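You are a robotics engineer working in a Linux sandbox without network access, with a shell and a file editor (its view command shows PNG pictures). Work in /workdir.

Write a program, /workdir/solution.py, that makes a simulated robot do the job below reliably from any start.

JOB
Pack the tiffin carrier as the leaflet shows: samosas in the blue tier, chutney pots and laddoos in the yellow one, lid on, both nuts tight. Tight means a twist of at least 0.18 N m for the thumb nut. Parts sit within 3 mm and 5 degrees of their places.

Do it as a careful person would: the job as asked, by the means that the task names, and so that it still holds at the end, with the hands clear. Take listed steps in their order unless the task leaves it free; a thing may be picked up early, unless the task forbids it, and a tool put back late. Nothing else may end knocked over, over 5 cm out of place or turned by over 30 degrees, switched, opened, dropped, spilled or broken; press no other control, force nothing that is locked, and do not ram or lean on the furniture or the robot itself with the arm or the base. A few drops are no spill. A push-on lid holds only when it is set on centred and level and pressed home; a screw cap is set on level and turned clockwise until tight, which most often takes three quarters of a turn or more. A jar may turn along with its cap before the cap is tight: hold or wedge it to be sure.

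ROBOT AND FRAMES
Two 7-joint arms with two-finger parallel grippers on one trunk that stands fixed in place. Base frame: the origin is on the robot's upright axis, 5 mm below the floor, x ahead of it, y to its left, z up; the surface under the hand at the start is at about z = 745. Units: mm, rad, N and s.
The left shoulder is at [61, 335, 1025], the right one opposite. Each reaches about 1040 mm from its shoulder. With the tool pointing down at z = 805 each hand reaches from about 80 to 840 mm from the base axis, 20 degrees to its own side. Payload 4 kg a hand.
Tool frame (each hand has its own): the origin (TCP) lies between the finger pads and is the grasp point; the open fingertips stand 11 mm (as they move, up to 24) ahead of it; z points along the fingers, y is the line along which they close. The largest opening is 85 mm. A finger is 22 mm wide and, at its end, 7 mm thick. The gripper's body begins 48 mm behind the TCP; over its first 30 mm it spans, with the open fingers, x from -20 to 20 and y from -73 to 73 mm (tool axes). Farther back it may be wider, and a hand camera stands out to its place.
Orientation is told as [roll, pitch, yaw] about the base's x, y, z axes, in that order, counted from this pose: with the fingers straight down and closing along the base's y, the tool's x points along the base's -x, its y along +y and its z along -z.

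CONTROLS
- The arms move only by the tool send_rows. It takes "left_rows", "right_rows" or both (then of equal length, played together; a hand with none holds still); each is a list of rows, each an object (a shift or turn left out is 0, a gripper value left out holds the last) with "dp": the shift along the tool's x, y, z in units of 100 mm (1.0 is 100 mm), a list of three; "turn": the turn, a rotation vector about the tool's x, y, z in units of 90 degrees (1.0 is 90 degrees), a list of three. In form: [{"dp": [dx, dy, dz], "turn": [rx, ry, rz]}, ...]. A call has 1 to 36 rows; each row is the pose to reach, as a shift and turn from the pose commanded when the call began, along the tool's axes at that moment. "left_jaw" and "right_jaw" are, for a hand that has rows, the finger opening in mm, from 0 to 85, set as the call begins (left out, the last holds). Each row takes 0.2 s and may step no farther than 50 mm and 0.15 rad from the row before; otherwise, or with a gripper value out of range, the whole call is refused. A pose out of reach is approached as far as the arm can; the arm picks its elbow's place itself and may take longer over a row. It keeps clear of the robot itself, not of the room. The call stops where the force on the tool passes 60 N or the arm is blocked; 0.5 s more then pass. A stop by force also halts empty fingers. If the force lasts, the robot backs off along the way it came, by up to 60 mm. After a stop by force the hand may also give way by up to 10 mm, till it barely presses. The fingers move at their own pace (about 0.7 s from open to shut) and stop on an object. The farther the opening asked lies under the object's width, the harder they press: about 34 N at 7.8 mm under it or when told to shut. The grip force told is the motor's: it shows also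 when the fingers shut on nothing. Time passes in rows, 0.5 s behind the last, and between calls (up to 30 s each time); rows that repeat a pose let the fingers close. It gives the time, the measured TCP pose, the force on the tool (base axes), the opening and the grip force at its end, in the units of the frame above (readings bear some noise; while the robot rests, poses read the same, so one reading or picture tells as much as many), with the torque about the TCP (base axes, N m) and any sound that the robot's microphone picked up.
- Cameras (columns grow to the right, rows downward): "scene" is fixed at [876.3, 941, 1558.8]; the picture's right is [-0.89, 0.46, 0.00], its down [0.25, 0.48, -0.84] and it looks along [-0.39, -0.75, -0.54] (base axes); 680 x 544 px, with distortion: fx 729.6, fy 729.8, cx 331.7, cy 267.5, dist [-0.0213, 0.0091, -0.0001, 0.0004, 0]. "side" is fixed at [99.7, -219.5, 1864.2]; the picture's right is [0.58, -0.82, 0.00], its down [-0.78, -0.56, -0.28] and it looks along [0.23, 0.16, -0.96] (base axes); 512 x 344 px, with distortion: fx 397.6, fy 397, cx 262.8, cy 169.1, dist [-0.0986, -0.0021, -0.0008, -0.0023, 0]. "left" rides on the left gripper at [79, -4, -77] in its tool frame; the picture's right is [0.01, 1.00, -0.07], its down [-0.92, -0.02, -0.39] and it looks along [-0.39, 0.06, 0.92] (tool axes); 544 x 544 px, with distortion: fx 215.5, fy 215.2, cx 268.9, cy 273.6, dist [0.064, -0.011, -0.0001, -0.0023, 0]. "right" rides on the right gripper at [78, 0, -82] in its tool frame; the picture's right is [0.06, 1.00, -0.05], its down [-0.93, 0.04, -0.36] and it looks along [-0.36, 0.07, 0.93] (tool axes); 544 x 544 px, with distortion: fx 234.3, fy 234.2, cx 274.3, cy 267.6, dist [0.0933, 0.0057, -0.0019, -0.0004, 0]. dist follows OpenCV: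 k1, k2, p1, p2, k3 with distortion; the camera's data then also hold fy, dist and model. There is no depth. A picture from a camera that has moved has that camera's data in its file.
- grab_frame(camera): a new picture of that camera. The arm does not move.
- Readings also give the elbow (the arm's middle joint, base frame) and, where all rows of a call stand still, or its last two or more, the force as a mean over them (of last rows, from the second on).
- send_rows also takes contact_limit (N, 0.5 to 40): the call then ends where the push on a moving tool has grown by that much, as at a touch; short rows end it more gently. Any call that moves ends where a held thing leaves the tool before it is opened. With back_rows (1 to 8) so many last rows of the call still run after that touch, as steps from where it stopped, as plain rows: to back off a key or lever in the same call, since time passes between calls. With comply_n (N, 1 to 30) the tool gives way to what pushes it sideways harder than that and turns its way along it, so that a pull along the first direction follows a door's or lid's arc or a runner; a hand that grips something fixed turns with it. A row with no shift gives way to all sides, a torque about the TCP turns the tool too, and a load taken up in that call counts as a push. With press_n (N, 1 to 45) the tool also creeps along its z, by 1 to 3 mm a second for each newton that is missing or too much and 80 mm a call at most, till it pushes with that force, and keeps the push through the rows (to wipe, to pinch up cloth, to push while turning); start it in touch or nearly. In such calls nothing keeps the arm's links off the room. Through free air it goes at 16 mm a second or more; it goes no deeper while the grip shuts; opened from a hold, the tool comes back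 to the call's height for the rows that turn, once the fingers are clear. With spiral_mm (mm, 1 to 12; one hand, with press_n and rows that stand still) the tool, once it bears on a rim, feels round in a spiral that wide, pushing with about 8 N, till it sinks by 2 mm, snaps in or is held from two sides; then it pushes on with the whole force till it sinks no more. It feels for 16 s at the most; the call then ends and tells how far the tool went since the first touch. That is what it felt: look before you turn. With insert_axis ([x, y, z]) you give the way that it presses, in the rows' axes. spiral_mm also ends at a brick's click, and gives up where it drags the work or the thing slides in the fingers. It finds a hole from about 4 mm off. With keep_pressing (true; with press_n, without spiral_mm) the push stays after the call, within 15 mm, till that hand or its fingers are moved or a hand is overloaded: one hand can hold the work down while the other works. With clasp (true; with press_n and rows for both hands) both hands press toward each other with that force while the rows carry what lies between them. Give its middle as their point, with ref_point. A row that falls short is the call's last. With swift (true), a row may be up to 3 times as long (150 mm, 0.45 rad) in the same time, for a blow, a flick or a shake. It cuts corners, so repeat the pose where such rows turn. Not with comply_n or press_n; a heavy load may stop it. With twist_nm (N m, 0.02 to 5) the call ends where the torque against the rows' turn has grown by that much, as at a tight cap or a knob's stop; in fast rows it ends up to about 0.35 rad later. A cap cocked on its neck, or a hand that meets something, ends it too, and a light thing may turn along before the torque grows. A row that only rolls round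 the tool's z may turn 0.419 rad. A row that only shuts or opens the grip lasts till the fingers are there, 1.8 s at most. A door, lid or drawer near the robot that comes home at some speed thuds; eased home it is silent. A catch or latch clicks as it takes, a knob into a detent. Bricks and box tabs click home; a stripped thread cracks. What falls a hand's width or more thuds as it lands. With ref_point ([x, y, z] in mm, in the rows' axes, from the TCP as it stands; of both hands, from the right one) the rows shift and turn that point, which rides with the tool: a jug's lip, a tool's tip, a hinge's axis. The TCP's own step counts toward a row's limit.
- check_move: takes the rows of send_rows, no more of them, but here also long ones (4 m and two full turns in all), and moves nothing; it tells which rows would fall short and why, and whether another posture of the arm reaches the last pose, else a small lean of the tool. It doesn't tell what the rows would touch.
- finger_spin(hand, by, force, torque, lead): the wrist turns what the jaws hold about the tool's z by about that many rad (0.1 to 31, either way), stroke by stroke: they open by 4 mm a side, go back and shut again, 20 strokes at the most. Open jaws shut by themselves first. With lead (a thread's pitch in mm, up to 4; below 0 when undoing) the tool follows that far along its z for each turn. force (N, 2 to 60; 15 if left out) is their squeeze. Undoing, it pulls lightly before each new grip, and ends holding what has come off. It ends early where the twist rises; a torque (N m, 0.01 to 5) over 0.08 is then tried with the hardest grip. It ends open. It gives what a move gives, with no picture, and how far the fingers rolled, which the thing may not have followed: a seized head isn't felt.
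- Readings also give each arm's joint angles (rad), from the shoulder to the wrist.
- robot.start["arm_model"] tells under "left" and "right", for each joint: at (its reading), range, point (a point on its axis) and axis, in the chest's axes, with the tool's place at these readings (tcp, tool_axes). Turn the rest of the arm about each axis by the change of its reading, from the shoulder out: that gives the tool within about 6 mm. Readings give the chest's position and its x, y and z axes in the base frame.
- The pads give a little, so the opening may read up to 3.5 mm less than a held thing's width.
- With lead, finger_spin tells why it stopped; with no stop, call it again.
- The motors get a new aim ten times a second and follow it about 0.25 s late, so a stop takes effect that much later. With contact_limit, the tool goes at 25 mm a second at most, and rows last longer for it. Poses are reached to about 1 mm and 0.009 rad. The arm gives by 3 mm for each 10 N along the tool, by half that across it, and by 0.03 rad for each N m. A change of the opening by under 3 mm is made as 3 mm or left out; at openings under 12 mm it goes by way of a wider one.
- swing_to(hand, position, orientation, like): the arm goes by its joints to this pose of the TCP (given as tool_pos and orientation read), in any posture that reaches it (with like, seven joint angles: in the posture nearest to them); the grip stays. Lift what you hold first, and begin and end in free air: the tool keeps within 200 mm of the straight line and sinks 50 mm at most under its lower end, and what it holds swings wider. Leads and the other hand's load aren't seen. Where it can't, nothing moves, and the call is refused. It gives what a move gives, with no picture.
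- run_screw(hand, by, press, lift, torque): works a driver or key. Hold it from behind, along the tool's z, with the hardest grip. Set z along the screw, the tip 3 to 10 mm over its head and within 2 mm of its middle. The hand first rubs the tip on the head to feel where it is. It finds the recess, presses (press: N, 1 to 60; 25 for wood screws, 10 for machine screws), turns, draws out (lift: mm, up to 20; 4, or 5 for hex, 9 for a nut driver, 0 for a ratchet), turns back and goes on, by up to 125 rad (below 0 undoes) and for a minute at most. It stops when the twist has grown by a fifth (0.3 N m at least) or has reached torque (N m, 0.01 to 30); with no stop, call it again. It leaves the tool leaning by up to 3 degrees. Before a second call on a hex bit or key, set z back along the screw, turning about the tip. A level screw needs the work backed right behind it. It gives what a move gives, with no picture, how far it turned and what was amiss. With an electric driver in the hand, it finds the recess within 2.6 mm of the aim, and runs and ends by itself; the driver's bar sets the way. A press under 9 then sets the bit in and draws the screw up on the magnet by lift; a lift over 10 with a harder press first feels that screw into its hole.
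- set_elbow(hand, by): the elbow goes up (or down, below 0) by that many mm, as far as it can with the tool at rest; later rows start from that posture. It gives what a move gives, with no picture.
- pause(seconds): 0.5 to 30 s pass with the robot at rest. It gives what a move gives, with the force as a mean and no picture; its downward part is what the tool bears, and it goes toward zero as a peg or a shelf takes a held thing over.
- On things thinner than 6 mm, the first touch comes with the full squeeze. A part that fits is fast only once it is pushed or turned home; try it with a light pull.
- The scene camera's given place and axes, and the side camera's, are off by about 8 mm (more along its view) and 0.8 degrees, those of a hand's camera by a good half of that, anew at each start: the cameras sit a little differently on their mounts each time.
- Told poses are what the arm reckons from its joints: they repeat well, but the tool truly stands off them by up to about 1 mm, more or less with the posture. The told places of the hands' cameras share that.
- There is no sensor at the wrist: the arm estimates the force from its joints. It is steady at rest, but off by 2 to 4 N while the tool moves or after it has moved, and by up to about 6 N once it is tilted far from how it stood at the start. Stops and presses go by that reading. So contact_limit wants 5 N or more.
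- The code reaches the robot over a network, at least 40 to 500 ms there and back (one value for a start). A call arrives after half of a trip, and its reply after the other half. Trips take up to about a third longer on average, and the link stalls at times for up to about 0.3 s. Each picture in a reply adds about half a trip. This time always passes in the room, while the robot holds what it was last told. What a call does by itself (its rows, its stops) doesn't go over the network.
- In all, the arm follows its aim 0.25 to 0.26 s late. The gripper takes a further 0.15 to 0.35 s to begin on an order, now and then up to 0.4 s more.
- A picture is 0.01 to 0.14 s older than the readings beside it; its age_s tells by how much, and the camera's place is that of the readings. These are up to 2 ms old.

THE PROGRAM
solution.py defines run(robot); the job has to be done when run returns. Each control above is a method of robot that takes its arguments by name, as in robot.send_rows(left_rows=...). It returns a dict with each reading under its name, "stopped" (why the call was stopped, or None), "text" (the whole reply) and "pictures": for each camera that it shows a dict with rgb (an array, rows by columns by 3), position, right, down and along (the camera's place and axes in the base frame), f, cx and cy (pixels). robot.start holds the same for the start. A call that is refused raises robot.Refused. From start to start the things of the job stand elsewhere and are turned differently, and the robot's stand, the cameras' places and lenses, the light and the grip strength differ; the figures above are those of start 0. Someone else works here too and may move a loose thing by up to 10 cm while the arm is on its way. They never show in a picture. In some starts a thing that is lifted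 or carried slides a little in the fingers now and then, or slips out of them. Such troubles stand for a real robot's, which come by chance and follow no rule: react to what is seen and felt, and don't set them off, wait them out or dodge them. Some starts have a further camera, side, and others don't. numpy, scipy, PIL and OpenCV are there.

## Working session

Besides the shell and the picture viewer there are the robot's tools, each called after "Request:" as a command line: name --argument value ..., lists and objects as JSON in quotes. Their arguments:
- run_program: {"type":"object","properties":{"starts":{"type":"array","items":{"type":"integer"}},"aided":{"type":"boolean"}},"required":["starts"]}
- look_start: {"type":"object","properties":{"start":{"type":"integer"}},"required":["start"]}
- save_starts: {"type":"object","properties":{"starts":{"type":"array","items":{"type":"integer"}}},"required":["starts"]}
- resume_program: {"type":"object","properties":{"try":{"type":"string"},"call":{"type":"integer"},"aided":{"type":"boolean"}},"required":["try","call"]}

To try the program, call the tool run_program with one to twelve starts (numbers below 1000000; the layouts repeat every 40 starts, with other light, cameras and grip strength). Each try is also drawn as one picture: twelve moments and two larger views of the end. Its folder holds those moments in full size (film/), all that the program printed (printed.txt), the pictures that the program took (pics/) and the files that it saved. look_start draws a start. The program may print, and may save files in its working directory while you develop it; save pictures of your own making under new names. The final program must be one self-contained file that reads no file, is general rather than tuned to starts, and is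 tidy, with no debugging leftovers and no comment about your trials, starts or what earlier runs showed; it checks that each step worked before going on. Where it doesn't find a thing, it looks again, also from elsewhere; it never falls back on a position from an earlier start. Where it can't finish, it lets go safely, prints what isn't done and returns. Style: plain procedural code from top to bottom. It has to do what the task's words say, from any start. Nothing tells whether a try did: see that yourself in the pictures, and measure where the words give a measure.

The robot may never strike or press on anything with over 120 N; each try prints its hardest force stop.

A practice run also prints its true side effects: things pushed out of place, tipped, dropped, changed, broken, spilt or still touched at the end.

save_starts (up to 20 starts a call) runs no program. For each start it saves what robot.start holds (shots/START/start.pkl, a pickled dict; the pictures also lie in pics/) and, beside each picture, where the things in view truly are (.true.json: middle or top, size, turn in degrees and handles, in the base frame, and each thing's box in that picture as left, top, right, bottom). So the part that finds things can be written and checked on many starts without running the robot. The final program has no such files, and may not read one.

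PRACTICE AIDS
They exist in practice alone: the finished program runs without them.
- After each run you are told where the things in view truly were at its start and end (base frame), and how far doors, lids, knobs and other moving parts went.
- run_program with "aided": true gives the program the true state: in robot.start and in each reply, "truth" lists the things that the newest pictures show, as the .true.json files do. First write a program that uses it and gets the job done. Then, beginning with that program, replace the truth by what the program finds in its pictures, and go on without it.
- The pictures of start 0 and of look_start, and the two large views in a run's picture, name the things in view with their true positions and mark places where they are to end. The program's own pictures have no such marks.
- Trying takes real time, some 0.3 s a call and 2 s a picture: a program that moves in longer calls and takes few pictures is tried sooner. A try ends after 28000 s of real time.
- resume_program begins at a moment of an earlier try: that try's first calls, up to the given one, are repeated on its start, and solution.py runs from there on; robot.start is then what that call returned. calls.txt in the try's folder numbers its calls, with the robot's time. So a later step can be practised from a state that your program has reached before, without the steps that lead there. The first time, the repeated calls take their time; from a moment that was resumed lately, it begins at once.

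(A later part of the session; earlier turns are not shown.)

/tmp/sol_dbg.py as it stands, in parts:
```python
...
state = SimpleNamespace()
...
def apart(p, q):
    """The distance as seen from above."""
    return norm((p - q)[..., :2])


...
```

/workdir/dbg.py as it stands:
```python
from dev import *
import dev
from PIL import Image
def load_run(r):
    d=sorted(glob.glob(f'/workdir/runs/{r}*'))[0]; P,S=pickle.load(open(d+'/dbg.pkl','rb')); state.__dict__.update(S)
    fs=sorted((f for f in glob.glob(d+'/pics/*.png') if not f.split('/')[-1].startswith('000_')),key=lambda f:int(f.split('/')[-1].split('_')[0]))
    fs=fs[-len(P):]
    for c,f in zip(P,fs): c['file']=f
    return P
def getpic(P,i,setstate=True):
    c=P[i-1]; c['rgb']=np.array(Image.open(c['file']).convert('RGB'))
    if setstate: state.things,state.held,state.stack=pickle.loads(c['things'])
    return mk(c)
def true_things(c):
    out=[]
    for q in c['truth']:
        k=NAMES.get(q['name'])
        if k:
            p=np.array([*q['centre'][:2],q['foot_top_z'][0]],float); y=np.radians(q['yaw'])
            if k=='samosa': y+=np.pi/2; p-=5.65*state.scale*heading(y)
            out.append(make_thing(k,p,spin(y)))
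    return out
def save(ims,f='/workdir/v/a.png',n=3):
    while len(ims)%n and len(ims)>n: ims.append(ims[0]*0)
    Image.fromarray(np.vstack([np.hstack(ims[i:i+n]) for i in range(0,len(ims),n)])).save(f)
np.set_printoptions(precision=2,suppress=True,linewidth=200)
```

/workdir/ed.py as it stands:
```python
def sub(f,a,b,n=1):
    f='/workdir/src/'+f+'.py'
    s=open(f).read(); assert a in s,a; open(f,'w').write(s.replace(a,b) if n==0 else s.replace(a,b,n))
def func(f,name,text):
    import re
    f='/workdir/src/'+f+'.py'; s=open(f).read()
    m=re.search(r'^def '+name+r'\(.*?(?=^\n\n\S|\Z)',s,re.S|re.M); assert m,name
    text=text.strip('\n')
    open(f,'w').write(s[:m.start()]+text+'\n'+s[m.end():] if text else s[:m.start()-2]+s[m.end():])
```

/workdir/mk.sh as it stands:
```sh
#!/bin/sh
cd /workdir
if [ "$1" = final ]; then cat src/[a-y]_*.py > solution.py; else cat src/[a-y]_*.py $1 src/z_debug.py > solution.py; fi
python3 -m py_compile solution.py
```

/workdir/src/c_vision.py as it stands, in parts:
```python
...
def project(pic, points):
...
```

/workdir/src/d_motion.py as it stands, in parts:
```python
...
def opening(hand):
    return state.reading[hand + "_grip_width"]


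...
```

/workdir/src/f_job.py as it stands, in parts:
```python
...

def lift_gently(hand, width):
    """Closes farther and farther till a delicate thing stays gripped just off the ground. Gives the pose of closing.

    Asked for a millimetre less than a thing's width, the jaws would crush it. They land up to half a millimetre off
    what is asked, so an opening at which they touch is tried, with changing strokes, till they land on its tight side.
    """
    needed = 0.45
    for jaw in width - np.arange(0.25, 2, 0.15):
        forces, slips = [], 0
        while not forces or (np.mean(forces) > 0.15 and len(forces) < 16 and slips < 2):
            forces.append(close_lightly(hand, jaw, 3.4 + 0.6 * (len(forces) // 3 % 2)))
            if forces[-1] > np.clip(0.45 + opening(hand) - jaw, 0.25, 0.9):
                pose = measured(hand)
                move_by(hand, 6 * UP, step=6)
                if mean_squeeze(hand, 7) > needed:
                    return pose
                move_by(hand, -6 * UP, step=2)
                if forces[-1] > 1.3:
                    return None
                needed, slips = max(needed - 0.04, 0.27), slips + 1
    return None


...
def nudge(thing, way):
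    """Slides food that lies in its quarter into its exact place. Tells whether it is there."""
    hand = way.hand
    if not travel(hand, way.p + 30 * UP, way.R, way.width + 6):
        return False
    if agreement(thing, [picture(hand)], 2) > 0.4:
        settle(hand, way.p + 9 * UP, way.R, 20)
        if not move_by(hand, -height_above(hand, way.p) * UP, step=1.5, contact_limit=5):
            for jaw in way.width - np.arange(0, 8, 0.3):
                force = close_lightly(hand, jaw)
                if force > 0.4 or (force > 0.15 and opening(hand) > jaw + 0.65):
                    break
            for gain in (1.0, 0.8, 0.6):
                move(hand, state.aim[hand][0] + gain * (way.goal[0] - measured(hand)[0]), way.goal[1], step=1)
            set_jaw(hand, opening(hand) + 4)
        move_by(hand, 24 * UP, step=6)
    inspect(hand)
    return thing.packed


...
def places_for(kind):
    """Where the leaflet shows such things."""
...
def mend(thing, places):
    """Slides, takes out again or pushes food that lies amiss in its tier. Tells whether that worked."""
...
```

```bash
cd /workdir && grep -n -B6 -A6 "passed\|60 N" runs/068_start406/log.txt | cut -c1-220 | head -50; grep "lift_gently" runs/068_start402/log.txt | cut -c1-200
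```

```text
164-315 456 p74     fit_in_hand right [1] = None yellow[436.7 115.8 888.6] y100.8 t1.3 s0.26 E[-0.6  1.1  6.5 -0.2  0. ] in[ 0.6 -0.3 29.7]
165-316 458 p74     >feel_in way(right c28 cross lean0.00 to frame[537.7  46.3 797.9]) [537.7  45.9 827.6]  30.410544800814304
166-317 460 p74       settle right [537.7  45.9 862. ]  86.0 = None e[ 0.1  0.1 -0.6] [1.5 4.  2.4]
167-318 460 p74       . r {'contact_limit': 5} [538.1, 46.1, 853.6] F [0.4, 1.6, 0.0] T -0.03  w 25.6 36.8 
168-319 463 p74       . r {'contact_limit': 9} [537.9, 46.1, 834.8] F [-1.1, 1.0, 5.8] T 0.11  w 25.6 36.7 
169-320 465 p74       . r {'contact_limit': 6} [538.0, 46.1, 834.8] F [-0.1, 2.0, 1.5] T 0.13  w 25.6 37.1 stopped in row 5 (right hand): the force on the tool changed by as much as was asked; the commanded pose now lies
170:323 470 p74         . r {} [534.3, 52.1, 869.7] F [1.2, 1.5, 2.5] T 0.0  w 0.0 26.2 stops so far: 1, the hardest at 60 N stopped in row 4 (right hand): the force on the tool passed its limit at 60 N (the readings are
171:324 472 p74         . r {} [540.4, 40.1, 853.6] F [0.5, 1.8, 1.7] T 0.05  w 0.0 26.6 stops so far: 1, the hardest at 60 N
172:325 474 p74         . r {} [536.7, 46.9, 861.5] F [0.5, 1.4, 0.6] T 0.14  w 0.0 26.5 stops so far: 1, the hardest at 60 N
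173:326 476 p74         . r {} [536.6, 45.7, 861.8] F [0.2, 1.5, 1.1] T 0.16  w 0.0 26.5 stops so far: 1, the hardest at 60 N
174-326 478 p74       settle right [537.1  46.4 862. ]  86.0 = None e[-0.5 -0.7 -0.2] [-5.7  0.4 -2.5]
175:327 478 p74       . r {'contact_limit': 5} [537.1, 46.1, 852.5] F [0.0, 2.5, 1.1] T 0.09  w 0.0 26.2 stops so far: 1, the hardest at 60 N
176-327 481 p74     feel_in = False 
177:328 481 p74     . r {'right_jaw': 35.5} [536.4, 45.6, 916.9] F [0.3, 1.8, 0.0] T 0.02  w 35.8 0.1 stops so far: 1, the hardest at 60 N
178:329 482 p74       . r {} [536.8, 45.8, 945.8] F [0.1, 1.3, -0.2] T 0.01  w 35.8 0.1 stops so far: 1, the hardest at 60 N
179:330 485 p74       . r {} [536.9, 45.9, 966.9] F [0.9, 2.4, 0.9] T 0.06  w 35.8 0.0 stops so far: 1, the hardest at 60 N
180:332 488 p75       . r {} [536.8, 46.0, 967.4] F [1.6, 2.9, 0.1] T 0.13  w 35.8 0.1 stops so far: 1, the hardest at 60 N
181:334 491 p76       . r {} [536.9, 45.9, 967.0] F [0.4, 1.1, 2.0] T -0.06  w 35.8 0.1 stops so far: 1, the hardest at 60 N
182-335 494 p77     look_round right [537.1  46.4 822.8] = [3] 
183-335 494 p77     locate yellow[537.1  46.4 750.3] y100.6 t0.3 s0.26 E[ -7.9   0.5 -56.8  -4.4  13. ] [3] = False 
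184-335 494 p77     locate yellow[547.5  42.3 807.7] y105.2 t12.7 s0.79 E[-0.  -0.1  0.1  0.2 13. ] [3] = True 
185-335 494 p77   put_into_carrier = False 
186-335 494 p77   plan yellow[547.5  42.3 807.7] y105.2 t12.7 s0.79 E[-0.  -0.1  0.1  0.2 13. ] [9] = way(right c29 cross lean0.22 to board[ 448.  -150.   750.3]) 
187-335 494 p77   >pick_up yellow[547.5  42.3 807.7] y105.2 t12.7 s0.79 E[-0.  -0.1  0.1  0.2 13. ] way(right c29 cross lean0.22 to board[ 448.  -150.   750.3])
188:336 494 p77     . r {} [467.8, 40.8, 917.4] F [0.3, 0.4, 0.7] T 0.04  w 35.8 0.0 stops so far: 1, the hardest at 60 N
189:338 496 p78     . r {} [508.4, 113.8, 916.6] F [1.6, 0.8, 1.1] T 0.05  w 35.8 0.1 stops so far: 1, the hardest at 60 N
190:340 497 p79     . r {'right_jaw': 35.5} [536.0, 57.5, 889.1] F [-1.0, 2.3, 0.9] T -0.01  w 35.8 0.0 stops so far: 1, the hardest at 60 N
191-341 499 p80     locate yellow[547.6  42.2 807.5] y105.1 t12.6 s0.80 E[ 0.1 -0.2 -0.   0.1 13. ] [3] = True 
192-341 499 p80       locate blue[538.2  46.1 758.4] y100.6 t0.0 s0.72P E[-0.8  0.1 -0.7 -0.4  0. ] [3] = False 
193-341 499 p80     locate_carrier [3] = False frame[537.7  46.3 750.8] y100.8 t0.0 s0.73P E[-0.3  1.3 -0.3 -0.2  0. ]
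194:342 499 p80     . r {} [538.9, 52.3, 866.7] F [-0.5, 2.6, 1.1] T -0.05  w 35.8 0.0 stops so far: 1, the hardest at 60 N
195:343 501 p80     . r {'contact_limit': 6} [543.0, 46.8, 835.4] F [-0.8, 2.4, 1.6] T 0.01  w 35.8 0.0 stops so far: 1, the hardest at 60 N
196:344 504 p80     . r {'right_jaw': 0.0} [543.4, 47.6, 836.1] F [1.2, 4.8, 2.2] T 0.06  w 25.9 36.3 stops so far: 1, the hardest at 60 N
197:345 506 p80     . r {} [543.1, 47.0, 865.8] F [0.6, 2.4, 0.1] T 0.01  w 25.6 36.4 stops so far: 1, the hardest at 60 N
198-345 508 p80   pick_up = True 
199-345 508 p80   >set_down way(right c29 cross lean0.22 to board[ 448.  -150.   750.3])
200:346 508 p80     . r {} [447.3, -150.6, 823.6] F [0.0, 2.4, -1.4] T -0.03  w 25.6 37.0 stops so far: 1, the hardest at 60 N
201-347 511 p81     fit_in_hand right [1] = None yellow[ 447.1 -150.8  794.4] y105.7 t0.9 s0.80 E[-0.6  0.3 -0.7 -0.3  1. ] in[ 0.   0.1 29.2]
202:348 511 p81     . r {'contact_limit': 7} [447.0, -150.4, 782.8] F [0.2, 3.0, -0.9] T 0.12  w 25.6 36.8 stops so far: 1, the hardest at 60 N
203:349 514 p81     . r {'contact_limit': 5} [447.0, -150.6, 780.1] F [0.6, 2.4, -0.9] T 0.01  w 25.6 37.0 stops so far: 1, the hardest at 60 N stopped in row 5 (right hand): the force on the tool changed by as much as w
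204:350 516 p81     . r {'right_jaw': 34.5} [447.4, -150.5, 780.1] F [0.8, 1.9, 0.0] T -0.02  w 35.2 0.0 stops so far: 1, the hardest at 60 N
205:351 518 p81     . r {} [447.1, -150.5, 804.1] F [0.8, 2.2, 0.7] T 0.1  w 35.2 0.1 stops so far: 1, the hardest at 60 N
206:352 520 p81     . r {} [366.2, -176.5, 918.5] F [0.8, 1.2, 0.4] T 0.19  w 35.2 0.1 stops so far: 1, the hardest at 60 N
207:354 522 p82     . r {} [427.2, -67.7, 918.1] F [-0.2, 1.8, -0.4] T -0.03  w 35.2 0.0 stops so far: 1, the hardest at 60 N
208-355 523 p83     locate yellow[ 447.4 -150.7  751.3] y105.6 t0.0 s0.79 E[-0.6  0.3  0.2 -0.4  0. ] [2] = True 
209-355 523 p83   set_down = True 
210-355 523 p83   plan yellow[ 447.4 -150.7  751.3] y105.6 t0.0 s0.79 E[-0.6  0.3  0.2 -0.4  0. ] [1] = way(right c19 cross lean0.00 to frame[537.7  46.3 797.9]) 
211:356 523 p83     . r {} [456.4, 30.2, 918.4] F [0.2, 1.8, 0.4] T -0.04  w 35.2 0.1 stops so far: 1, the hardest at 60 N
212:358 525 p84     . r {} [522.8, 128.4, 917.9] F [1.3, 1.0, 1.5] T 0.0  w 35.2 0.1 stops so far: 1, the hardest at 60 N
213-359 527 p85       locate blue[536.6  44.8 758.3] y100.5 t0.0 s0.71P E[-0.4 -0.2 -0.7 -0.5  0. ] [2] = True 
307 396 p40     lift_gently left 44.41487781388544 = [2] D0.40 0.6 0.6 0.4 0.2 0.4 0.3 0.3 0.4 0.5 0.5 0.4 0.4 L0.31 0.3 0.8 L0.27 0.5 0.4 0.6 0.3 0.4 0.3 0.5 0.3 0.2 0.5 0.4 0.2 0.5 L0.44
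645 751 p49     lift_gently right 44.41487781388544 = [2] D0.55 0.3 0.7 0.2 0.2 0.3 0.3 0.2 0.5 0.6 0.4 0.3 0.6 0.4 0.4 0.4 0.4 L0.39 0.5 0.5 0.5 0.3 0.4 0.6 0.5 0.2 0.4 0.4 0.3 0.4 0.6 L0.31 0.2 0.3 
903 1023 p58     lift_gently right 44.41487781388544 = [2] D0.55 0.2 0.5 0.5 0.3 0.4 0.4 L0.21 0.3 0.4 0.4 0.3 0.4 0.2 0.3 0.4 0.3 0.2 0.6 0.3 0.2 0.4 0.4 0.4 0.2 0.5 0.5 0.2 0.4 0.3 0.3 0.3 0.4 0.5 0
1186 1317 p67     lift_gently right 44.41487781388544 = [2] D0.55 0.4 0.2 0.2 0.1 0.2 0.2 0.3 0.6 L0.33 0.6 L0.26 0.5 0.3 0.5 0.4 0.3 0.6 0.3 0.5 0.6 0.3 0.5 0.3 0.5 0.3 0.7 L0.17 0.4 0.4 0.5 0.4 0.3 
1309 1462 p84     lift_gently right 41.09883490017906 = [2] D0.25 0.4 0.6 0.4 0.3 0.1 0.1 0.1 0.1 0.0 2.4 L2.47
1348 1507 p93     lift_gently left 41.09883490017906 = [2] D0.25 0.8 L0.80
1502 1671 p102     lift_gently left 35.27063826396785 = [2] D0.85 0.5 0.4 0.3 0.4 0.2 0.2 0.1 0.1 0.1 0.1 0.1 0.1 0.0 0.0 0.1 0.1 0.1 0.1 0.1 1.3 L1.27
1569 1761 p117     lift_gently left 35.27063826396785 = [2] D0.55 0.0 0.0 0.8 L0.71
1761 1988 p130     lift_gently left 35.27063826396785 = [2] D1.15 0.1 0.1 0.6 L0.39 0.6 0.4 0.2 0.1 0.5 0.1 0.1 0.1 0.1 0.1 0.1 0.1 0.1 0.1 0.1 0.1 0.0 0.1 1.6 L1.70
1795 2027 p137     lift_gently left 35.27063826396785 = [2] D0.25 1.1 L0.69
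```

```bash
cd /workdir && sed -n '80,108p' runs/068_start407/log.txt | cut -c1-240; cat > t1.py <<'E'
from dbg import *
P=load_run('068_start407')
ims=[]
for i in (44,45,46,47,48,50):
    c=P[i-1]; pic=getpic(P,i); im=c['rgb']; u,v=project(pic,np.array([486.,-31,765]))
    ims.append(cv2.resize(cv2.getRectSubPix(im,(140,140),(float(u),float(v))),None,fx=3,fy=3,interpolation=cv2.INTER_CUBIC))
    print(i,c['call'],c['tool'][0],c['tool'][1][:,1],c['jaw'],[(q['centre'],q['tilt'],q['yaw'],q['size']) for q in c['truth'] if q['name']=='samosa' and abs(q['centre'][0]-486)<20 and abs(q['centre'][1]+31)<20])
save(ims)
E
python3 t1.py; grep -h "nudge = " runs/0[56]*/log.txt | sed 's/.*nudge = //' | cut -c1-130
```

```text
325 404 p42     settle right [490.9 -29.6 801.5]  20 = None e[-0.3  0.1 -0.8] [ 4.1 -0.9  0.4]
326 404 p42     . r {'contact_limit': 5} [490.9, -29.3, 790.3] F [0.3, 0.6, 0.1] T 0.19  w 44.5 0.0 
328 409 p42   put_into_carrier = True 
332 413 p44       locate blue[523.5 -51.1 750.5] y108.4 t0.0 s0.79P E[-0.5  0.9 -0.4  0.4  0. ] [2] = True 
332 413 p44     locate_carrier [2] = True frame[523.8 -51.3 742.9] y108.2 t0.0 s0.78P E[-0.2  0.7  0.4  0.2  0. ]
332 413 p44     locate samosa[505.1 -88.6 754.3] y3.7 t0.0 s0.91P E[-0.4  0.2 -0.3 -0.3  0. ] [2] = True 
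332 413 p44     locate samosa[485.6 -30.  754.3] y-87.7 t0.0 s0.91 E[ 0.5  0.7 -0.2  0.3  0. ] [2] = True 
332 413 p44   inspect right = True [-1.   0.3 -0.4]P [ 0.6 -1.9 -0.4]- REL aim[ 0.3  0.9 -7.8] fall[-1.8  0.5  8.2]
332 413 p44   plan_nudge samosa[485.6 -30.  754.3] y-87.7 t0.0 s0.91 E[ 0.5  0.7 -0.2  0.3  0. ]  =  
332 413 p44   >nudge samosa[485.6 -30.  754.3] y-87.7 t0.0 s0.91 E[ 0.5  0.7 -0.2  0.3  0. ] 
335 417 p45     settle right [490.  -27.3 801.2]  20 = None e[ 0.2  0.3 -0.9] [ 0.6  2.8 -1.3]
336 417 p45     . r {'contact_limit': 5} [490.1, -26.8, 792.3] F [1.1, -1.0, 0.1] T -0.01  w 45.2 0.0 
398 483 p45     . r {'right_jaw': 36.1} [490.1, -26.4, 792.3] F [1.1, 0.3, -0.1] T 0.06  w 36.9 0.2 stopped in row 5 (right hand): the held thing left the tool; the commanded pose is now the measured one
490 582 p47         locate blue[524.3 -50.8 750.7] y108.1 t0.0 s0.79P E[ 0.3  1.2 -0.1  0.1  0. ] [2] = True 
490 582 p47       locate_carrier [2] = True frame[524.4 -51.2 743. ] y108.3 t0.0 s0.78P E[0.4 0.8 0.5 0.3 0. ]
490 582 p47       locate samosa[505.7 -88.3 754.5] y3.6 t0.0 s0.90P E[ 0.1  0.6 -0.1  0.6  0. ] [2] = True 
490 582 p47       locate samosa[488.2 -29.3 754.4] y-83.9 t7.7 s0.65 E[ 1.8  2.7 -0.2  3.1  0. ] [2] = True 
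490 582 p47     inspect right = True [-0.9  0.3 -0.4]P [-0.9 -2.8 -0.5]-
490 582 p47   nudge = False 0.1 0.1 0.1 0.1 0.1 0.1 0.2 0.3 0.0 0.2 0.1 0.1 0.1 0.1 0.0 0.1 0.0 0.1 0.1 0.0 0.3 0.3 0.1 0.9
490 582 p47   plan_nudge samosa[488.2 -29.3 754.4] y-83.9 t7.7 s0.65 E[ 1.8  2.7 -0.2  3.1  0. ]  =  
490 582 p47   >nudge samosa[488.2 -29.3 754.4] y-83.9 t7.7 s0.65 E[ 1.8  2.7 -0.2  3.1  0. ] 
497 596 p48     settle right [492.4 -26.3 801.5]  20 = None e[-0.2 -0.2 -0.7] [-2.8  0.4  1.3]
498 596 p48     . r {'contact_limit': 5} [492.1, -26.4, 793.0] F [1.9, 0.5, 1.8] T 0.09  w 44.8 0.0 
645 753 p50         locate blue[524.3 -51.2 750.4] y108.2 t0.0 s0.76P E[ 0.3  0.8 -0.5  0.2  0. ] [2] = True 
645 753 p50       locate_carrier [2] = True frame[524.2 -52.  742.9] y108.3 t0.0 s0.78P E[0.2 0.  0.4 0.3 0. ]
645 753 p50       locate samosa[505.6 -88.6 753.7] y3.4 t0.0 s0.91P E[ 0.   0.3 -0.8  0.4  0. ] [2] = True 
645 753 p50       locate samosa[485.2 -32.2 750.7] y33.5 t16.3 s0.63 E[ 1.1  1.6 -4.2  0.5  0. ] [2] = True 
645 753 p50     inspect right = True [-1.   0.2 -0.8]P [ 0.8  0.7 -3.8]-
645 753 p50   nudge = False 0.1 0.0 0.0 0.1 0.1 0.1 0.1 0.1 0.1 0.1 0.1 0.1 0.1 0.0 0.0 0.0 0.1 0.1 0.1 0.1 0.3 0.2 1.4
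44 332 [543.5  30.6 911.3] [-0.84 -0.55  0.  ] 47.9 [([480.0, -28.0, 765.0], 0, 62.0, [51.0, 46.0, 21.0])]
45 334 [489.5 -27.3 821.4] [-0.84 -0.54  0.  ] 45.2 [([480.0, -28.0, 765.0], 0, 62.0, [51.0, 46.0, 21.0])]
46 488 [440.9 -35.2 912.8] [-0.84 -0.55  0.  ] 36.1 [([480.0, -29.0, 765.0], 0, 63.0, [51.0, 46.0, 21.0])]
47 490 [541.4  30.8 912.4] [-0.84 -0.55  0.  ] 36.1 [([480.0, -29.0, 765.0], 0, 63.0, [51.0, 46.0, 21.0])]
48 493 [491.9 -26.5 822.7] [ 0.81  0.59 -0.  ] 44.8 [([480.0, -29.0, 765.0], 0, 63.0, [51.0, 46.0, 21.0])]
50 645 [ 505.3 -133.1  912.1] [0.84 0.54 0.  ] 36.1 [([481.0, -29.0, 765.0], 0, 63.0, [51.0, 46.0, 21.0])]
True 0.1 0.1 0.1 0.1 0.1 0.1 0.1 0.0 0.0 0.1 0.0 0.4 0.1 0.1 0.3 0.3 0.1 0.1 0.3 0.4
True 0.1 0.1 0.1 0.1 0.1 0.0 0.1 0.4
True 0.1 0.0 0.0 0.1 0.1 0.0 0.1 0.1 0.1 0.1 0.2 0.1 0.1 0.5
True 0.1 0.0 0.0 0.1 0.1 0.0 0.1 0.1 0.1 0.1 0.5
True 0.1 0.1 0.1 0.0 0.1 0.0 0.1 0.4 0.3 0.1 1.8
True 0.1 0.3 0.1 0.1 0.2 0.2 0.1 0.1 0.2 0.1 0.1 0.0 0.1 0.0 0.2 0.2 0.0 0.2 0.7
True 0.1 0.1 0.1 0.1 0.0 0.1 0.1 0.1 0.1 0.1 0.1 0.1 0.1 0.1 0.0 0.2 0.2 0.2 0.6
True 0.1 0.1 0.1 0.1 0.1 0.1 0.1 0.1 0.2 0.1 0.1 0.0 0.5
True 0.1 0.1 0.1 0.1 0.2 0.1 0.1 0.3 0.5
True 0.1 0.0 0.0 0.1 0.1 0.0 0.1 0.1 0.1 0.0 0.1 0.2 0.1 0.1 0.2 0.7
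True 0.1 0.1 0.1 0.1 0.0 0.2 0.1 0.1 0.3 0.1 0.4
True 0.2 0.1 0.1 0.1 0.7
True 0.1 0.1 0.1 0.1 0.1 0.1 0.1 0.4 0.1 0.1 0.4
True 0.0 0.1 0.1 0.0 0.8
True 0.1 0.1 0.1 0.1 0.1 0.1 0.1 0.0 0.1 0.1 0.2 0.3 0.0 0.1 0.4
True 0.1 0.1 0.1 0.0 0.1 0.1 0.1 0.1 0.0 0.1 0.1 0.1 0.1 0.1 0.1 0.2 0.3 0.1 0.5
True 0.1 0.1 0.0 0.1 0.1 0.0 0.1 0.1 0.4
True 0.1 0.1 0.1 0.1 0.0 0.1 0.1 0.0 0.0 0.1 0.1 0.2 0.1 0.1 0.5
True 0.1 0.1 0.1 0.0 0.1 0.1 0.0 0.0 0.1 0.0 0.1 0.0 0.1 0.1 0.0 0.5
True 0.1 0.0 0.1 0.3 0.1 0.1 0.4
True 0.0 0.1 0.1 0.1 0.1 0.1 0.1 0.1 0.5
True 0.1 0.0 0.1 0.0 0.1 0.1 0.0 0.1 2.6
False 0.2 0.3 0.1 0.2 0.0 0.3 0.3 0.4 0.1 0.2 0.4 0.3 0.8
True 0.3 0.2 0.2 0.1 0.1 0.4 0.6
True 0.0 0.1 0.0 0.1 0.1 0.1 0.1 0.1 0.3 0.4 0.1 0.3 0.4 0.4
True 0.1 0.1 0.1 0.0 0.0 0.1 0.0 0.0 0.1 0.1 0.6
False 0.1 0.2 0.1 0.1 0.2 0.1 0.1 0.3 0.8
True 0.1 0.1 0.2 0.3 0.2 0.4 0.6
True 0.1 0.1 0.1 0.1 0.1 0.0 0.1 0.0 0.1 0.3 0.2 0.1 0.2 1.1
False 0.1 0.1 0.1 0.1 0.1 0.1 0.2 0.3 0.0 0.2 0.1 0.1 0.1 0.1 0.0 0.1 0.0 0.1 0.1 0.0 0.3 0.3 0.1 0.9
False 0.1 0.0 0.0 0.1 0.1 0.1 0.1 0.1 0.1 0.1 0.1 0.1 0.1 0.0 0.0 0.0 0.1 0.1 0.1 0.1 0.3 0.2 1.4
True 0.1 0.1 0.1 0.1 0.0 0.1 0.1 0.1 0.1 0.0 0.1 0.1 0.2 0.3 0.4
False 0.2 0.0 0.1 0.0 0.1 0.3 0.3 0.2 0.3 0.2 1.1
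True 0.1 0.1 0.1 0.2 0.4 0.1 0.2 0.8
```

View /workdir/v/a.png

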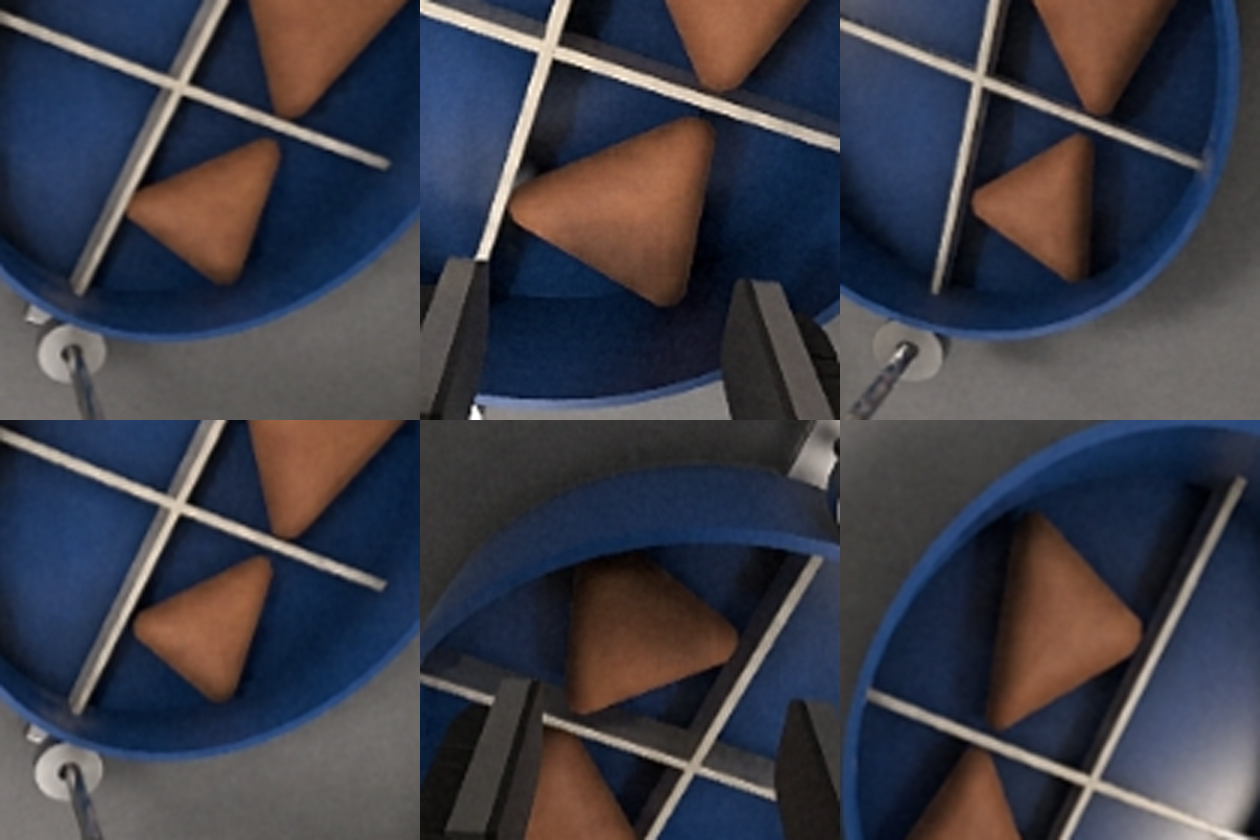

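```bash
cd /workdir && cat > t2.py <<'E'
from ed import *
sub('f_job','''            for jaw in way.width - np.arange(0, 8, 0.3):
                force = close_lightly(hand, jaw)
                if force > 0.4 or (force > 0.15 and opening(hand) > jaw + 0.65):
                    break
''','''            close_to_touch(hand, way.width)
''')
sub('f_job','''def lift_gently(hand, width):''','''def close_to_touch(hand, width):
    """Closes farther and farther till the fingers meet a delicate thing; a faint touch counts if it comes again."""
    for jaw in width - np.arange(0, 7, 0.2):
        forces = [close_lightly(hand, jaw)]
        while 0.15 < np.mean(forces) < 0.4 and len(forces) < 3:
            forces.append(close_lightly(hand, jaw))
        if np.mean(forces) > 0.17 or opening(hand) > jaw + 0.7:
            return


def lift_gently(hand, width):''')
E
python3 t2.py; cat > t1.py <<'E'
from dbg import *
P=load_run('068_start407')
state.things,state.held,state.stack=pickle.loads(P[44]['things'])
S={k:v for k,v in vars(state).items() if k not in('robot','reading','aim')}; S['setbacks']=0; S['resting']={'left'}
import base64
open('stub.py','w').write('''

import pickle,base64
def do_job():
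    state.__dict__.update(pickle.loads(base64.b64decode(%r)))
    t=min(state.things,key=lambda t:apart(t.p,np.array([485,-30,0])))
    print(mend(t,places_for('samosa')))
def clear_hands(): pass
_cl=close_lightly
def close_lightly(hand,jaw,stroke=3.4):
    f=_cl(hand,jaw,stroke); print('%%.1f/%%.1f/%%.2f'%%(jaw,opening(hand),f),end=' '); return f
'''%base64.b64encode(pickle.dumps(S)))
E
python3 t1.py; ./mk.sh stub.py
```

```text
(no output)
```

Request:
resume_program --try "068_start407" --call 332 --aided true

```text
start 407: the program ran to its end; ended at 504 s after 80 calls; force stops 0; side effects: none; picture: runs/069_start407/film.png
truly, at the start (base frame, mm): tiffin frame middle [525.0, -53.0, 796.0], turned -71.0 degrees; blue tier middle [401.0, -359.0, 763.0], turned -14.0 degrees; yellow tier middle [582.0, -308.0, 763.0], turned 145.0 degrees; samosa middle [398.0, 48.0, 753.0], turned -158.0 degrees; samosa middle [336.0, -96.0, 753.0], turned -69.0 degrees; samosa middle [402.0, -115.0, 753.0], turned -102.0 degrees; samosa middle [335.0, -185.0, 753.0], turned 50.0 degrees; chutney pot middle [303.0, 190.0, 759.0], turned 72.0 degrees; laddoo middle [330.0, 121.0, 758.0], turned -66.0 degrees; chutney pot middle [322.0, -43.0, 759.0], turned -121.0 degrees; laddoo middle [419.0, 229.0, 758.0], turned -107.0 degrees; tiffin lid middle [577.0, 184.0, 762.0], turned -170.0 degrees; thumb nut middle [296.0, 259.0, 750.0], turned 4.0 degrees; thumb nut middle [632.0, 10.0, 750.0], turned 97.0 degrees; grey pastry board middle [477.0, -72.0, 739.0], turned -84.0 degrees; tiffin carrier leaflet middle [861.0, 12.0, 862.0], turned -86.0 degrees
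truly, at the end (base frame, mm): tiffin frame middle [524.0, -52.0, 796.0], turned -72.0 degrees; blue tier middle [524.0, -52.0, 771.0], turned -72.0 degrees; yellow tier middle [582.0, -308.0, 763.0], turned 145.0 degrees; samosa middle [480.0, -30.0, 765.0], turned 64.0 degrees; samosa middle [336.0, -96.0, 753.0], turned -69.0 degrees; samosa middle [503.0, -95.0, 765.0], turned 154.0 degrees; samosa middle [335.0, -185.0, 753.0], turned 50.0 degrees; chutney pot middle [303.0, 190.0, 759.0], turned 72.0 degrees; laddoo middle [330.0, 121.0, 758.0], turned -66.0 degrees; chutney pot middle [322.0, -43.0, 759.0], turned -121.0 degrees; laddoo middle [419.0, 229.0, 758.0], turned -107.0 degrees; tiffin lid middle [577.0, 184.0, 762.0], turned -170.0 degrees; thumb nut middle [296.0, 259.0, 750.0], turned 4.0 degrees; thumb nut middle [632.0, 10.0, 750.0], turned 97.0 degrees; grey pastry board middle [477.0, -72.0, 739.0], turned -84.0 degrees; tiffin carrier leaflet middle [861.0, 12.0, 862.0], turned -86.0 degrees
39.1/39.1/0.10 38.9/39.1/0.08 38.7/39.1/0.08 38.5/38.0/0.08 38.3/38.0/0.03 38.1/38.0/0.15 37.9/38.0/0.08 37.7/38.0/0.03 37.5/37.2/0.23 37.5/37.2/0.25 37.5/37.2/0.08 True
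Not done: the samosas in the blue tier; the yellow tier on the blue one; the chutney pots in the yellow tier; the laddoos in the yellow tier; the lid on; the nuts on their rods; both nuts tight
cpu 0 (-305.9, 79) (345.2, 79) {'settle': 1}
```

```bash
cd /workdir && python3 lint.py; ./mk.sh final; cp solution.py old/c12/final2.py; wc solution.py; awk 'length>120' solution.py | wc -l; grep -n -i "print(\|open(\|pickle\|truth\|trial\|debug\|earlier run\|starts\b" solution.py | cut -c1-150; sed -n 1,30p solution.py; cat src/g_nuts.py
```

```text
undefined run error
 2094 12606 94763 solution.py
0
1257:        starts = [centre + lift * UP - back * way for back in range(50, 10, -1)]
1258:        p = next((p - 3 * way for p in starts if clearance(p, R, 0, 0, own) < 0), None)
1983:    starts = [0.0 if t.hand == "left" else t.stroke - SHORT_STROKE for t in turners]
1984:    roll(turners, starts, 0.38, NUT_OPENING)
1985:    roll(turners, starts, 0.38, 0)
2092:            print("The work was broken off:", repr(error))
2094:    print("Not done: " + "; ".join(to_do) if to_do else "The tiffin carrier is packed and both nuts are tight.")
"""Packs the tiffin carrier: blue tier, samosas, yellow tier, pots, laddoos, lid, nuts.

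Lengths are in mm and angles in rad. The parts' shapes are given at a nominal size; their true
size, their places and the height of the board are measured with the hand cameras.
A thing's pose is the middle of its underside (p) and its axes (R).
"""
from itertools import permutations, product
from types import SimpleNamespace

import cv2
import numpy as np
from scipy.spatial.transform import Rotation

HANDS = ("left", "right")
SIDE = {"left": 1, "right": -1}
OTHER = {"left": "right", "right": "left"}
SHOULDER = {hand: np.array([60.0, 330.0 * SIDE[hand], 1025.0]) for hand in HANDS}
UP = np.array([0.0, 0.0, 1.0])
FINGERS_DOWN = np.diag([-1.0, 1.0, -1.0])
CAMERA_MOUNT = np.array([80.0, 0.0, -79.0])
UPPER_ARM, FOREARM, HAND_LENGTH = 421.0, 314.0, 309.5

state = SimpleNamespace()


# ---------------------------------------------------------------- geometry

def norm(v):
    return np.linalg.norm(v, axis=-1)



# ---------------------------------------------------------------- tightening the nuts

THREAD_PITCH = 1.0
LONG_STROKE, SHORT_STROKE = 2.1, 0.4
SEATING_TWIST = 0.27
TIGHTENING_TWISTS = (0.3,) * 10 + (0.26,) * 6
NUT_OPENING = 37


def nut_gap(nut):
    return nut.p[2] - middle(the("lid"))[2]


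def make_turner(hand, nut):
    """Where a hand stands to turn a nut, and the range in which its camera stays clear of the other hand.

    yaw is the tool's at the start of a stroke, and angle tells how far it has turned clockwise from there.
    """
    p = np.r_[nut.p[:2], middle(the("lid"))[2] + 5 + fingertip(GRIP["nut"][0])] - state.correction[hand][2]
    facing_lid = bearing(the("lid").p - nut.p)
    excess = max(0, winding(hand, p, tool_axes(facing_lid), near=5) - 5.65)
    yaw = facing_lid - excess if hand == "left" else facing_lid + LONG_STROKE
    return SimpleNamespace(hand=hand, p=p, yaw=yaw, stroke=LONG_STROKE - excess, angle=0.0)


def turner_pose(turner, angle):
    return turner.p - THREAD_PITCH * angle / (2 * np.pi) * UP, tool_axes(turner.yaw - angle)


def reach_for_nut(turner):
    """Lowers the open fingers round a nut while the other hand stays where it is. Tells whether they got there."""
    hand = turner.hand
    turner.angle = turner.stroke / 2
    p, R = turner_pose(turner, turner.angle)
    state.resting.discard(hand)
    if not cross(hand, p + 40 * UP, R, NUT_OPENING + 3):
        return False
    settle(hand, p + 24 * UP, R)
    turner.p = turner.p + (state.aim[hand][0] - p) * [1, 1, 0]
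    return not move_by(hand, -24 * UP, step=3, contact_limit=6)


def roll(turners, angles, step, jaw, **options):
    """Waits for the jaws, then turns these hands together to these angles. Gives the reason if they were stopped."""
    count = 1 + int(max(abs(angle - t.angle) for t, angle in zip(turners, angles)) / step)
    paths = {t.hand: [state.aim[t.hand]] * 4 + [turner_pose(t, a) for a in np.linspace(t.angle, angle, count + 1)]
             for t, angle in zip(turners, angles)}
    stopped = play(paths, jaw, **options)
    for t in turners:
        t.angle = wrap(t.yaw - yaw_and_lean(state.aim[t.hand][1])[0])
    return stopped


def has_nut(turner):
    return holds(turner.hand, SimpleNamespace(name="nut", width=GRIP["nut"][0] * state.scale))


def run_down(turners):
    """Turns these hands' nuts in step until one bears on the lid. Tells whether one does."""
    stroke = min(t.stroke for t in turners)
    for _ in range(int(10 * 2 * np.pi / stroke)):
        roll(turners, [0.0] * len(turners), 0.38, NUT_OPENING)
        stopped = roll(turners, [stroke] * len(turners), 0.22, 0, twist_nm=SEATING_TWIST)
        if stopped or not all(map(has_nut, turners)):
            return all(map(has_nut, turners))
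    return False


def withstanding(turners, hands, twist):
    """Those of these hands whose nuts, gripped afresh, stop a stroke with this twist.

    The stroke is short, since slipping fingers would wander off the nut in a long one, and all jaws close along the
    lid's rim, so that the carrier can't swing out of them.
    """
    starts = [0.0 if t.hand == "left" else t.stroke - SHORT_STROKE for t in turners]
    roll(turners, starts, 0.38, NUT_OPENING)
    roll(turners, starts, 0.38, 0)
    return {t.hand for t in turners if t.hand in hands and all(map(has_nut, turners))
            and "torque" in (roll([t], [t.angle + SHORT_STROKE], 0.04, 0, twist_nm=twist) or "")}


def pull_tight(turners):
    """Runs the nuts down till each withstands three twists in a row, as one may be noise. Tells whether both did."""
    loose = set(HANDS)
    for twist in TIGHTENING_TWISTS:
        if not run_down([t for t in turners if t.hand in loose]):
            return False
        firm = loose
        for _ in range(3):
            firm = firm and withstanding(turners, firm, twist)
        loose = loose - firm
        if not loose or not all(map(has_nut, turners)):
            break
    return not loose


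def look_at_nuts(nuts):
    """Finds the carrier and notes which nuts are on their rods. Tells whether both are."""
    lid = the("lid")
    views = [tool_axes(bearing(lid.R[:, 0]) + side * np.pi / 2) for side in (-1, 1)]
    for hand in sorted(HANDS, key=lambda h: h in state.resting):
        pics = look_at_carrier(hand, min(views, key=lambda R: abs(winding(hand, lid.p, R) - 3.5)))
        for nut in nuts:
            nut.packed = locate(nut, pics) and in_place(nut)
        if all(nut.packed for nut in nuts):
            return True
    return False


def tighten_nuts():
    """Tightens both nuts at once, a hand on each, as one alone would lever the tiers up. Tells whether it did."""
    nuts = sorted((t for t in state.things if t.kind == "nut"), key=lambda t: -t.p[1])
    tight = False
    for attempt in range(5):
        if not look_at_nuts(nuts):
            return False
        tight = tight and max(map(nut_gap, nuts)) < 3
        if tight or attempt == 4:
            break
        turners = [make_turner(hand, nut) for hand, nut in zip(HANDS, nuts)]
        tight = all(map(reach_for_nut, sorted(turners, key=lambda t: t.hand in state.resting))) and pull_tight(turners)
        for hand in HANDS:
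            if hand not in state.resting:
                set_jaw(hand, NUT_OPENING + 3)
                move_by(hand, 30 * UP, step=8)
    return tight
```

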